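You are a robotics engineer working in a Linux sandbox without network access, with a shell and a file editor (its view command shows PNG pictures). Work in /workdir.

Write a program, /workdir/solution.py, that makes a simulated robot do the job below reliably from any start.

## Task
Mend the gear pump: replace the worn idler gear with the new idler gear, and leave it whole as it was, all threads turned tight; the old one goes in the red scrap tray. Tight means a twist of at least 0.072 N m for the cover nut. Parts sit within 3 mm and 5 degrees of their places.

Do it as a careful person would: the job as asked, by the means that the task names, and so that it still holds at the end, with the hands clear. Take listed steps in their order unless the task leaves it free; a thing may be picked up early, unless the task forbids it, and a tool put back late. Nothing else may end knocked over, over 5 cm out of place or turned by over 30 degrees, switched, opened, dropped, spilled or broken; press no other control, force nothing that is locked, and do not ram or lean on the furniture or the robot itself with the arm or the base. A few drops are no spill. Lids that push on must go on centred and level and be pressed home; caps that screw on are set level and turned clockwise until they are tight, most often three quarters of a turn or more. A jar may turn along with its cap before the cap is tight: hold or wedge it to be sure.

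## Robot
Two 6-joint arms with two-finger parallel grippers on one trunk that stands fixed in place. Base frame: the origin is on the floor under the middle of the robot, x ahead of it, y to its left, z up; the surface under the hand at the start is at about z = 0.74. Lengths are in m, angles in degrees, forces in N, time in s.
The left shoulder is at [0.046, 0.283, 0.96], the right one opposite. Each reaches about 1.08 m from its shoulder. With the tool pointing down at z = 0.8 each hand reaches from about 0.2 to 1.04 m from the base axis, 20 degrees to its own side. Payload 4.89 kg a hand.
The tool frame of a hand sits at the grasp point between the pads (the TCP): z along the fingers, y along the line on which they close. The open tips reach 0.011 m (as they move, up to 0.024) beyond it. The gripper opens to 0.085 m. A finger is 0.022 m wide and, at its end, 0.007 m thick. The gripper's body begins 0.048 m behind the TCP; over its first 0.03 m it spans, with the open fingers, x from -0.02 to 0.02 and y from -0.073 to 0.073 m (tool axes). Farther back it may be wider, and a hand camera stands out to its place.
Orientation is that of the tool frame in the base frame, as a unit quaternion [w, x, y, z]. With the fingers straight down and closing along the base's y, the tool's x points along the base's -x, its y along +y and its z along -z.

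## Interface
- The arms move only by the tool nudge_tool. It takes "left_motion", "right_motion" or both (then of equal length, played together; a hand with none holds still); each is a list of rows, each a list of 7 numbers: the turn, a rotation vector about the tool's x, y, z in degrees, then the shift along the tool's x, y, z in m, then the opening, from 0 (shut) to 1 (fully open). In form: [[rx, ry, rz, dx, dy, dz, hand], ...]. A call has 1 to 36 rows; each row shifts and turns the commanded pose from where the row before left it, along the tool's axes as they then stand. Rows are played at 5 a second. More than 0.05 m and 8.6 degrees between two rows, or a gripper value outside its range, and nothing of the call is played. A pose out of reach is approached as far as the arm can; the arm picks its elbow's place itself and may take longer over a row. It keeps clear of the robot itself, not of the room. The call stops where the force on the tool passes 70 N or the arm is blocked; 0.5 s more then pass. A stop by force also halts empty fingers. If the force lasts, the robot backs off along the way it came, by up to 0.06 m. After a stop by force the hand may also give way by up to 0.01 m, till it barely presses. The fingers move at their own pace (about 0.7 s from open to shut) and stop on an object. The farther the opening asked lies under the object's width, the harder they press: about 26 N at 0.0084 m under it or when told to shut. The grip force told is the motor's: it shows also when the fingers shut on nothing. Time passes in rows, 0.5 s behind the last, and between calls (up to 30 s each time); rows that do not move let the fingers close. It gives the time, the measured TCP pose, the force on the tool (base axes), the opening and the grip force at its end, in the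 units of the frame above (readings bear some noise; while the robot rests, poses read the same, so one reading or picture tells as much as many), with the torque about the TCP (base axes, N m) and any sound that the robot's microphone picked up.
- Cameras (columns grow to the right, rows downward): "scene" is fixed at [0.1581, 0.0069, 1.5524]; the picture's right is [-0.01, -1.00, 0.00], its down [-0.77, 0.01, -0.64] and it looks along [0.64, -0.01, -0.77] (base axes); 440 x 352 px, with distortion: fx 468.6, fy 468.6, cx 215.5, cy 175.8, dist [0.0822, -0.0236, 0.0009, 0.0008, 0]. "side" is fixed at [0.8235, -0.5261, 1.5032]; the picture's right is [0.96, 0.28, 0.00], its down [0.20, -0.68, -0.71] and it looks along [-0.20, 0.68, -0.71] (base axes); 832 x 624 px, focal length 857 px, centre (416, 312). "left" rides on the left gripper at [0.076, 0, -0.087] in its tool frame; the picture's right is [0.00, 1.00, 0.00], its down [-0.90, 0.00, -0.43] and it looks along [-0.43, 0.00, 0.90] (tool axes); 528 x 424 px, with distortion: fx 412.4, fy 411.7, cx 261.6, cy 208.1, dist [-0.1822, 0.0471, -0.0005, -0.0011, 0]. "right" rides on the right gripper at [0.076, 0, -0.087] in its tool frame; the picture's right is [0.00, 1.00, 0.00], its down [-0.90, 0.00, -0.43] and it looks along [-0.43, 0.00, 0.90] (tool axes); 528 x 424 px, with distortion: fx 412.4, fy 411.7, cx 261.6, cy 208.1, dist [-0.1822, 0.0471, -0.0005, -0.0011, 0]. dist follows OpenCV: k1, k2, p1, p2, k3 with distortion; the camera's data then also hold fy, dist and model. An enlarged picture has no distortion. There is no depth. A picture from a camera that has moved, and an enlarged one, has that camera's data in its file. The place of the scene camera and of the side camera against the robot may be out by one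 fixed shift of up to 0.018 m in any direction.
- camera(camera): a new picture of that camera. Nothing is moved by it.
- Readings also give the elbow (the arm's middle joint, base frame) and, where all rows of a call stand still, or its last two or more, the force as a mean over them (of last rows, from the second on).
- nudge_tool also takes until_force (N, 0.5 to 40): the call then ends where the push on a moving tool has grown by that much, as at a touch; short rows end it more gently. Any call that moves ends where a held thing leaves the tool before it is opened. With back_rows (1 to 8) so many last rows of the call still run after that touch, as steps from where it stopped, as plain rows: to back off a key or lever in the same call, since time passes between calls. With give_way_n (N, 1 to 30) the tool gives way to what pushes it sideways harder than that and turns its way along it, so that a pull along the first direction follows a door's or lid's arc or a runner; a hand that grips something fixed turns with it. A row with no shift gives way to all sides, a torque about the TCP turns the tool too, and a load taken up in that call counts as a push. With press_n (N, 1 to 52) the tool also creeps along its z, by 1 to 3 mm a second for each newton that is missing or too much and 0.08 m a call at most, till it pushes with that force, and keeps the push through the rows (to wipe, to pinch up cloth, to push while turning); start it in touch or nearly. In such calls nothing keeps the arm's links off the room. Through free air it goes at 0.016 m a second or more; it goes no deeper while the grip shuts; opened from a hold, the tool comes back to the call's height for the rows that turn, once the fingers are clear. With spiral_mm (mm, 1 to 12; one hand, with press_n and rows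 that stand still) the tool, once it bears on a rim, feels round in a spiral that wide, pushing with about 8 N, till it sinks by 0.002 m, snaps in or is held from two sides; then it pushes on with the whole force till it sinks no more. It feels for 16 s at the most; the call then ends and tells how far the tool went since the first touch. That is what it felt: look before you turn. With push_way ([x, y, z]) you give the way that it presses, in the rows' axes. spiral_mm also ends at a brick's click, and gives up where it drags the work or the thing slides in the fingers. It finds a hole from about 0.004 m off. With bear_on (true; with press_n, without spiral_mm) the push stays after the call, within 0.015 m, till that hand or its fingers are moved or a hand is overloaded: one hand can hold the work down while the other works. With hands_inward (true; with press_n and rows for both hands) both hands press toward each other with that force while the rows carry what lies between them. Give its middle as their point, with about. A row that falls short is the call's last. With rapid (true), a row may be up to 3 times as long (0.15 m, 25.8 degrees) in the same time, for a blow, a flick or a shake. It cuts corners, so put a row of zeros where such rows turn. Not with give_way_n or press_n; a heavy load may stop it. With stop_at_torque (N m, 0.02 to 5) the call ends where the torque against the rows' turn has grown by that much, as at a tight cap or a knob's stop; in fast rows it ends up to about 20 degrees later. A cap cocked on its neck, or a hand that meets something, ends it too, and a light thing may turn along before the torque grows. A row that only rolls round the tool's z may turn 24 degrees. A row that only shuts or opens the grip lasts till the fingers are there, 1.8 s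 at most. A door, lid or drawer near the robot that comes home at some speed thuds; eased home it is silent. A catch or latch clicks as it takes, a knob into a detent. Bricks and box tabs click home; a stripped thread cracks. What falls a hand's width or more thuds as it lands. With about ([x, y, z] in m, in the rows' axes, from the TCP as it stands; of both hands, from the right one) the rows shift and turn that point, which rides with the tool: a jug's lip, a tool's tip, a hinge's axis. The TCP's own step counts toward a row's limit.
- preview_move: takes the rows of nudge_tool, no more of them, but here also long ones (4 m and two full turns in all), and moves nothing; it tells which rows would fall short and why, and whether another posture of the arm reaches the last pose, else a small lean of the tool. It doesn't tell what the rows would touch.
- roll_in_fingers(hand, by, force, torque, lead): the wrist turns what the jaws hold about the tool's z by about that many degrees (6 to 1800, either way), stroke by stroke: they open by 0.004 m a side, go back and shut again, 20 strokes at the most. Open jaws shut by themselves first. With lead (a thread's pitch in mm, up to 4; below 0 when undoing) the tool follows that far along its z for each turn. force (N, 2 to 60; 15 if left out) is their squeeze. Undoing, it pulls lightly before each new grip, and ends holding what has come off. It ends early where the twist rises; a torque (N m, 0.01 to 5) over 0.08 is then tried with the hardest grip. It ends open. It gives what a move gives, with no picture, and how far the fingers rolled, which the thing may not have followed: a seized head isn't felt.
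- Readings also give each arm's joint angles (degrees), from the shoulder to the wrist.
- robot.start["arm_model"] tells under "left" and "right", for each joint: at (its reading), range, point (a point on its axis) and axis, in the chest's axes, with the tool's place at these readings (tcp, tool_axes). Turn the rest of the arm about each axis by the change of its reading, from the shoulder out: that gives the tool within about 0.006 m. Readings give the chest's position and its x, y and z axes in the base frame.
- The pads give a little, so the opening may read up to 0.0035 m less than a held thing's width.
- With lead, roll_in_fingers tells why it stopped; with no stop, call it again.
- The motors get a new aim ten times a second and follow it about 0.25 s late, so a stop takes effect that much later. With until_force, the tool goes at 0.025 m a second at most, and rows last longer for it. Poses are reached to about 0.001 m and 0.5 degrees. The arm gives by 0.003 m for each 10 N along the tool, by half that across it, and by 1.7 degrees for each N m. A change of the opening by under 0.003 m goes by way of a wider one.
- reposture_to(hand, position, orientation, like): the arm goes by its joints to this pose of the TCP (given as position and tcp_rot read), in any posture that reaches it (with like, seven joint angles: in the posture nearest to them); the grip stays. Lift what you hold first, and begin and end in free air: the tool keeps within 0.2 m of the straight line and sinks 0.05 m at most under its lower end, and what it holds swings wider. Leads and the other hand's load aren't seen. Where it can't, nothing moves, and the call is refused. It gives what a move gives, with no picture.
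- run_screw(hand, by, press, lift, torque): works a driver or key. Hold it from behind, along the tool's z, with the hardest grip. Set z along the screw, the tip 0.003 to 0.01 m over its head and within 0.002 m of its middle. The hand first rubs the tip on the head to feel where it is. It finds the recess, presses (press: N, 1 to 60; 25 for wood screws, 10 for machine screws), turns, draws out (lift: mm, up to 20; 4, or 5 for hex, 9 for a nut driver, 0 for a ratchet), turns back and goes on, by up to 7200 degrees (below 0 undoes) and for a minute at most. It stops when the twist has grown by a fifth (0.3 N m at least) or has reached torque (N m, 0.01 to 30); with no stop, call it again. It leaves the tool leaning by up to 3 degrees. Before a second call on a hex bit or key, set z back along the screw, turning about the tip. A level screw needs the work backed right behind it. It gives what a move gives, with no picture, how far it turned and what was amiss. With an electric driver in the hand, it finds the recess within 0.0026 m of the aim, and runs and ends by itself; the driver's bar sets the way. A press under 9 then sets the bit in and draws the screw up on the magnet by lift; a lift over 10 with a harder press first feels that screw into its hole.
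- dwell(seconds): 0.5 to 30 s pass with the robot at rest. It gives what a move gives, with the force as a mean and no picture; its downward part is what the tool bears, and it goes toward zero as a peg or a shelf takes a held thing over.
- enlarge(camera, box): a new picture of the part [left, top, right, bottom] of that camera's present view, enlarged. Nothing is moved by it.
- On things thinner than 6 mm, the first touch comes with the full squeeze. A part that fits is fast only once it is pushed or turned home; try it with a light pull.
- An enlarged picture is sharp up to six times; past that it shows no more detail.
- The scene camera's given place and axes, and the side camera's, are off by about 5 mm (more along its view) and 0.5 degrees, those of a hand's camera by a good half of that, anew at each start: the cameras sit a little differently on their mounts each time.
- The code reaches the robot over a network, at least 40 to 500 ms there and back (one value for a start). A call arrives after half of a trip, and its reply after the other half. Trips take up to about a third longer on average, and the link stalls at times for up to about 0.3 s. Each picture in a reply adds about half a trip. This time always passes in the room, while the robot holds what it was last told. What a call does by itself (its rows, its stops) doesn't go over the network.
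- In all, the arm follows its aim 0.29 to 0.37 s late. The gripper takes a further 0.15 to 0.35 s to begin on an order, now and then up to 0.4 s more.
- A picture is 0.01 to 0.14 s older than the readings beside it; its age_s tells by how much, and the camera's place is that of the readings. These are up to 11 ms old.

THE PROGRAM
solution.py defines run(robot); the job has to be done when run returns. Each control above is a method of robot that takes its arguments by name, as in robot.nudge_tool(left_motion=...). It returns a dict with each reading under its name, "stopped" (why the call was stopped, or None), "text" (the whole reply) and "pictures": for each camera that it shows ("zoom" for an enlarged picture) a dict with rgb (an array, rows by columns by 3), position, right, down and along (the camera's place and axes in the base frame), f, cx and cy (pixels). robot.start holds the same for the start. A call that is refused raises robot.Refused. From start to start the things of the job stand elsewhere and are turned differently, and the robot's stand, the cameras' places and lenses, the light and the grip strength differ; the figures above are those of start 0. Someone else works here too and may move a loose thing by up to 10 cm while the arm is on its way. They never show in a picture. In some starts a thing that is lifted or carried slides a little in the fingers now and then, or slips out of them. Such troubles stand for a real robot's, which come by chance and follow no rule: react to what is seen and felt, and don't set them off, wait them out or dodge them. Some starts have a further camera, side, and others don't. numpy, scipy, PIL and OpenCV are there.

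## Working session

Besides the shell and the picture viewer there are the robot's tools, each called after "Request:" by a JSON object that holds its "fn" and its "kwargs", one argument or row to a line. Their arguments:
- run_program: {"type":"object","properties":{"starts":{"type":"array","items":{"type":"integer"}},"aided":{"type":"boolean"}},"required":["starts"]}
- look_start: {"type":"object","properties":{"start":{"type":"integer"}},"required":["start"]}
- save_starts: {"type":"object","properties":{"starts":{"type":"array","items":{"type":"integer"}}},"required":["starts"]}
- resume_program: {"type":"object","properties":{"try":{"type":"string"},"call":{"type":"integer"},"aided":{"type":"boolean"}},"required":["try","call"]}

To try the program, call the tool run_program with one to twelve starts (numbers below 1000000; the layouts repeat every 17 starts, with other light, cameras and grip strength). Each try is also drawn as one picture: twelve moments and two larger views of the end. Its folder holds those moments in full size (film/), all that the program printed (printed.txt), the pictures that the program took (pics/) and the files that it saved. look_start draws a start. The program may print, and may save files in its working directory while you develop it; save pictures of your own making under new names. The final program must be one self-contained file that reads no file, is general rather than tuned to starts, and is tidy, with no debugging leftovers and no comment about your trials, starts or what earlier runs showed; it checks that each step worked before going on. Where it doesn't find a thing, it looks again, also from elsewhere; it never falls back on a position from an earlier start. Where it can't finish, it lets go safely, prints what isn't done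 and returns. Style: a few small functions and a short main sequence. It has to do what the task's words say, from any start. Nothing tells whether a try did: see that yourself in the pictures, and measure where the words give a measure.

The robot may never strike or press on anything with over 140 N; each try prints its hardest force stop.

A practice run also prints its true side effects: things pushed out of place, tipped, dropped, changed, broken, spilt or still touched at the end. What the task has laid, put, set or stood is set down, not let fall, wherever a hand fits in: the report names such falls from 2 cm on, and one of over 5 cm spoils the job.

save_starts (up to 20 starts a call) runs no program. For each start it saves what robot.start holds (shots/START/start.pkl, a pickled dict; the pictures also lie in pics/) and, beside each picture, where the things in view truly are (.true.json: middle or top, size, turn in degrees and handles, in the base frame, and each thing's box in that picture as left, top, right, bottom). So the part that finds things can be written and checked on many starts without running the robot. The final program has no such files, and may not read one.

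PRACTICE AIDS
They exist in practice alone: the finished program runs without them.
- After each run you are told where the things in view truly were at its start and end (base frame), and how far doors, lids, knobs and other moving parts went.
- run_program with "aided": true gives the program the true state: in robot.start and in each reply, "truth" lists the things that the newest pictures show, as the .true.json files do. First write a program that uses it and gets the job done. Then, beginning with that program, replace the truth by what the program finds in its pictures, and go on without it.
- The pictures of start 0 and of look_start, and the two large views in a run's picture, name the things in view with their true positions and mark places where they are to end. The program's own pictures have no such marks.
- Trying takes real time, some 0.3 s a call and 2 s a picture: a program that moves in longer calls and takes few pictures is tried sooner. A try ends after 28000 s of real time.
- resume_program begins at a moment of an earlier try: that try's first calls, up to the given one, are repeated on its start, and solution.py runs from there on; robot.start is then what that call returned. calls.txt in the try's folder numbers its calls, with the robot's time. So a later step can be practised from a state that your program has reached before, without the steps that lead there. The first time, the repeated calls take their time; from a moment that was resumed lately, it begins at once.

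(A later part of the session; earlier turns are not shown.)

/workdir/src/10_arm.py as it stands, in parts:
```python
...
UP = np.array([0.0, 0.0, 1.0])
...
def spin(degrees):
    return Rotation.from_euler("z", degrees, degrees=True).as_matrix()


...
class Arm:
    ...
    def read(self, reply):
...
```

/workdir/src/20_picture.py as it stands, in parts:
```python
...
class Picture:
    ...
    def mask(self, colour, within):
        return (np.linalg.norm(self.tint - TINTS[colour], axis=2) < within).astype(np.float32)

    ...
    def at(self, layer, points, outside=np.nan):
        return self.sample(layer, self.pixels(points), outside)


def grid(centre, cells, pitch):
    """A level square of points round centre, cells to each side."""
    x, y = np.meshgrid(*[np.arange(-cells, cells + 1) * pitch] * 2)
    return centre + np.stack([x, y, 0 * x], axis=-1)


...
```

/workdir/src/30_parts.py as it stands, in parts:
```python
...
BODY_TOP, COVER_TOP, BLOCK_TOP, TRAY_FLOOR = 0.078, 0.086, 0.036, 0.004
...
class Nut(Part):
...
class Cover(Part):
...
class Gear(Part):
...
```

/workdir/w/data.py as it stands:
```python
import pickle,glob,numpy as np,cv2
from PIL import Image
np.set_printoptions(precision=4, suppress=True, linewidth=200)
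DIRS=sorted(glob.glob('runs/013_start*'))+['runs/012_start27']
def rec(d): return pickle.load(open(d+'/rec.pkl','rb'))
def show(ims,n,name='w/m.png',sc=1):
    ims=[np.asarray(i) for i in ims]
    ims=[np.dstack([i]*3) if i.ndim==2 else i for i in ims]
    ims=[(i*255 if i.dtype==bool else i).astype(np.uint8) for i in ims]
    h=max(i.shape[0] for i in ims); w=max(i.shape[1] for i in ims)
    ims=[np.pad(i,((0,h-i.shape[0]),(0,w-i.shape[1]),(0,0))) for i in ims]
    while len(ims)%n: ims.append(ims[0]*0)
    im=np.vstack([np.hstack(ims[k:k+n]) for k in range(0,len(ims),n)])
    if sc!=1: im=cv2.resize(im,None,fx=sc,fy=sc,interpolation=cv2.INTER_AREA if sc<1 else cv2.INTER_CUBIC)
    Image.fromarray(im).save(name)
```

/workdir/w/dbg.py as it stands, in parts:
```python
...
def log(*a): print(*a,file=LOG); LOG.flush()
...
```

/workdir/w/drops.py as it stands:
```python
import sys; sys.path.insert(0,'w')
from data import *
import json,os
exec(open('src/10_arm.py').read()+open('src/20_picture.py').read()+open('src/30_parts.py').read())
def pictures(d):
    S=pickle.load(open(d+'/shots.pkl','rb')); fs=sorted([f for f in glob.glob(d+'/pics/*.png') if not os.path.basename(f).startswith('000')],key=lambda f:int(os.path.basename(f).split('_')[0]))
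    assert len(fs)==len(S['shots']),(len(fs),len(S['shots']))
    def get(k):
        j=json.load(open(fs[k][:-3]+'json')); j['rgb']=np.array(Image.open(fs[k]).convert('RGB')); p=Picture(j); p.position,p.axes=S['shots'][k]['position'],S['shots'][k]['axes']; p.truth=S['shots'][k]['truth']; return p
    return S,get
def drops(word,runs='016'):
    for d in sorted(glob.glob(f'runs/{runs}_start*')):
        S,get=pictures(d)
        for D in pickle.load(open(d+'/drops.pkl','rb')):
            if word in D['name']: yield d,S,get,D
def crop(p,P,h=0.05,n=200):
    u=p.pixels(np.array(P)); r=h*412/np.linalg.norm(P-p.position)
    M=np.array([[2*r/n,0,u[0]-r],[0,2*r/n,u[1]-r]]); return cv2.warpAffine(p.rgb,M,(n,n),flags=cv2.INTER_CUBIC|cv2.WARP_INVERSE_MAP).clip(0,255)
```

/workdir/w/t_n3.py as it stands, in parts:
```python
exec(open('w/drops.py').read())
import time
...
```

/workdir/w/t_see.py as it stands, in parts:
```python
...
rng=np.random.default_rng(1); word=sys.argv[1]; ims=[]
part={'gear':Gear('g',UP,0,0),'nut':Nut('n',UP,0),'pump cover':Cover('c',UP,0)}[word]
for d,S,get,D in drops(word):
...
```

View /workdir/w/m.png

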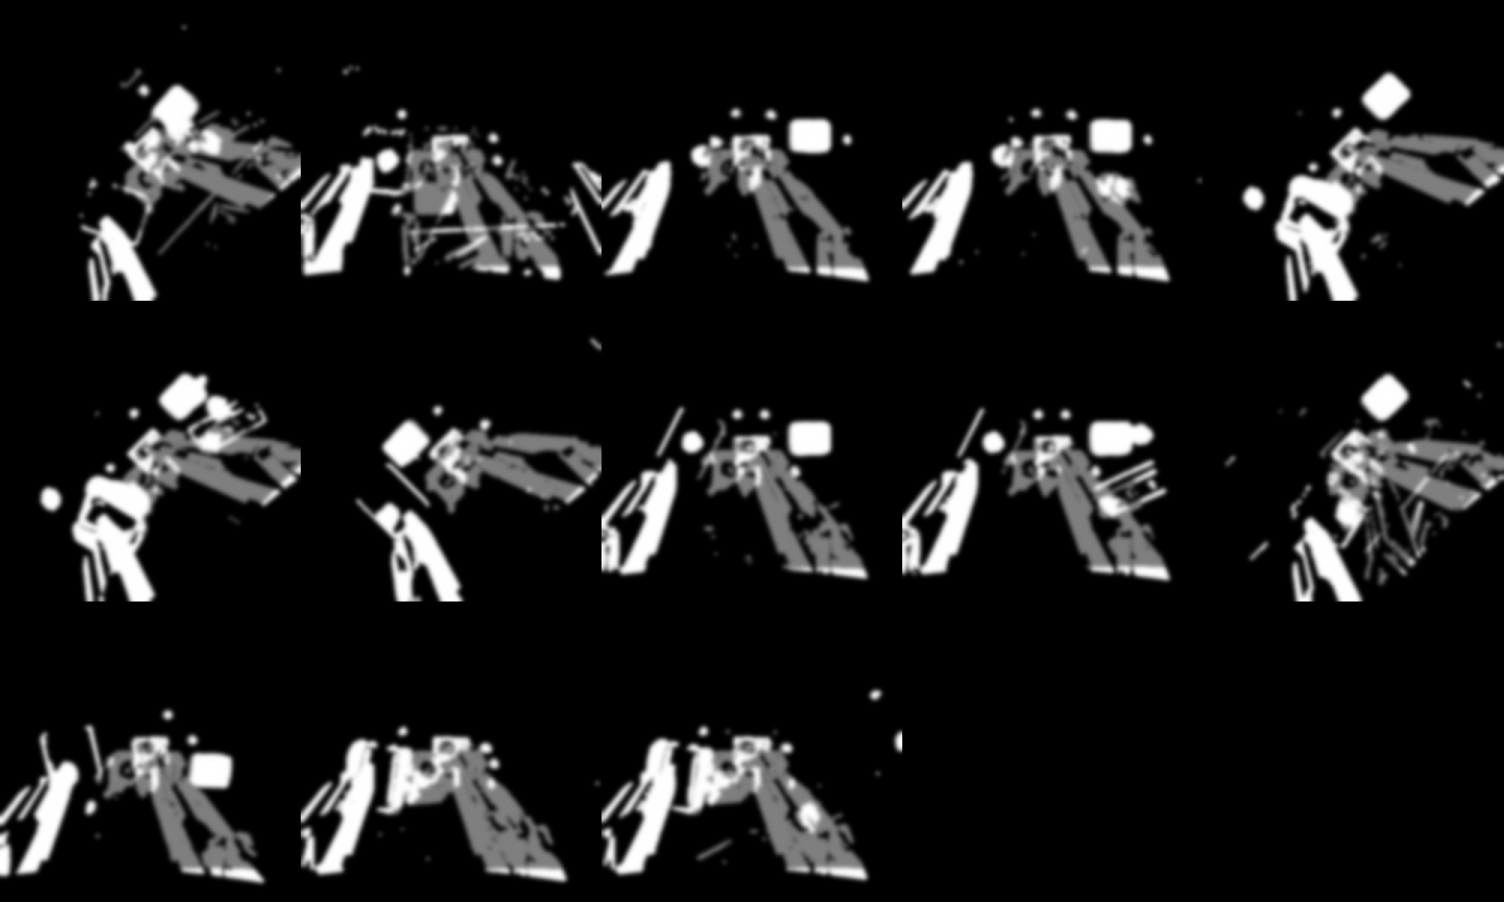

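```bash
cd /workdir && cat > w/t_ch.py <<'E'
exec(open('w/drops.py').read())
def changes(pump,yaw,pictures,first,part):
    points = grid(pump, 250, 0.002)
    on=(abs((points-pump)@spin(yaw))[...,:2]<[0.05,0.04]).all(axis=2)
    points[...,2] += 0.01 + BODY_TOP * on
    votes, views = 0, 0
    for now, then in zip(pictures, first):
        change = np.linalg.norm(np.subtract(*(p.at(np.dstack([p.tint, np.log(p.light + 0.1)]), points) for p in (now, then))), axis=2)
        plain = now.at(now.mask("bench", 0.08) + now.mask("red", 0.4) + now.mask("blue", 0.2), points, 1) > 0.5
        votes, views = votes + (change > 0.2) * ~plain, views + np.isfinite(change)
    votes, size = votes / np.maximum(views, 1), part.radius / 0.002
    blobs = ndimage.gaussian_filter(votes, 0.7 * size) - ndimage.gaussian_filter(votes, 1.8 * size)
    blobs *= np.exp(-np.linalg.norm((points - part.middle)[..., :2], axis=2) / 0.4)
    peaks = (blobs > 0.03) & (blobs == ndimage.maximum_filter(blobs, int(4 * size)))
    return points[peaks][np.argsort(-blobs[peaks])],blobs[peaks][np.argsort(-blobs[peaks])]
for word in ('nut','pump cover','gear'):
  out=[]; part={'gear':Gear('g',UP,0,0),'nut':Nut('n',UP,0),'pump cover':Cover('c',UP,0)}[word]
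  for d,S,get,D in drops(word):
    T=np.array(D['truth']['centre']); part.middle=D['lost']
    if T[2]>0.8 and word=='nut': continue
    C,v=changes(S['pump'],S['yaw'],[get(D['first']+k) for k in (0,1)],[get(1),get(2)],part)
    e=np.linalg.norm((C-T)[:,:2],axis=1)
    out.append(f"{len(C)}:#{e.argmin()}:{e.min()*1000:.0f}mm:{v[e.argmin()]:.2f}")
  print(word,*out)
E
python3 w/t_ch.py
```

```text
nut 147:#3:4mm:0.22 143:#1:4mm:0.37 177:#0:8mm:0.37 163:#0:1mm:0.43 166:#0:1mm:0.51 168:#0:2mm:0.45 168:#0:1mm:0.53 174:#0:3mm:0.41 168:#0:2mm:0.42 155:#1:7mm:0.38 153:#0:1mm:0.54 156:#0:1mm:0.55 152:#1:2mm:0.41 134:#0:2mm:0.56 146:#0:1mm:0.55 149:#5:5mm:0.30 154:#0:2mm:0.53 145:#0:1mm:0.56 156:#0:1mm:0.47 168:#1:2mm:0.30 160:#0:1mm:0.54 176:#0:1mm:0.54 159:#0:2mm:0.33 147:#2:6mm:0.29 153:#0:1mm:0.48 151:#0:1mm:0.39 173:#0:2mm:0.54 139:#1:0mm:0.33 153:#0:2mm:0.55 174:#0:2mm:0.44 172:#0:2mm:0.54 173:#0:3mm:0.47 160:#0:1mm:0.51 140:#0:1mm:0.54 160:#0:2mm:0.51 157:#0:2mm:0.45
pump cover 5:#0:8mm:0.44 9:#1:134mm:0.22 7:#0:3mm:0.52 6:#0:0mm:0.53 4:#0:7mm:0.48 6:#0:1mm:0.51 5:#0:1mm:0.52 5:#0:4mm:0.46 8:#0:11mm:0.30
gear 32:#1:19mm:0.22 30:#0:76mm:0.30 35:#0:13mm:0.44 37:#1:32mm:0.28 30:#0:7mm:0.38 31:#2:33mm:0.28 29:#0:4mm:0.36 30:#2:14mm:0.27 22:#0:9mm:0.41 26:#1:29mm:0.28 36:#0:11mm:0.49 32:#2:6mm:0.27 28:#0:14mm:0.37 28:#3:28mm:0.27 30:#0:11mm:0.37 29:#1:29mm:0.26 24:#0:3mm:0.35 32:#3:8mm:0.23
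```

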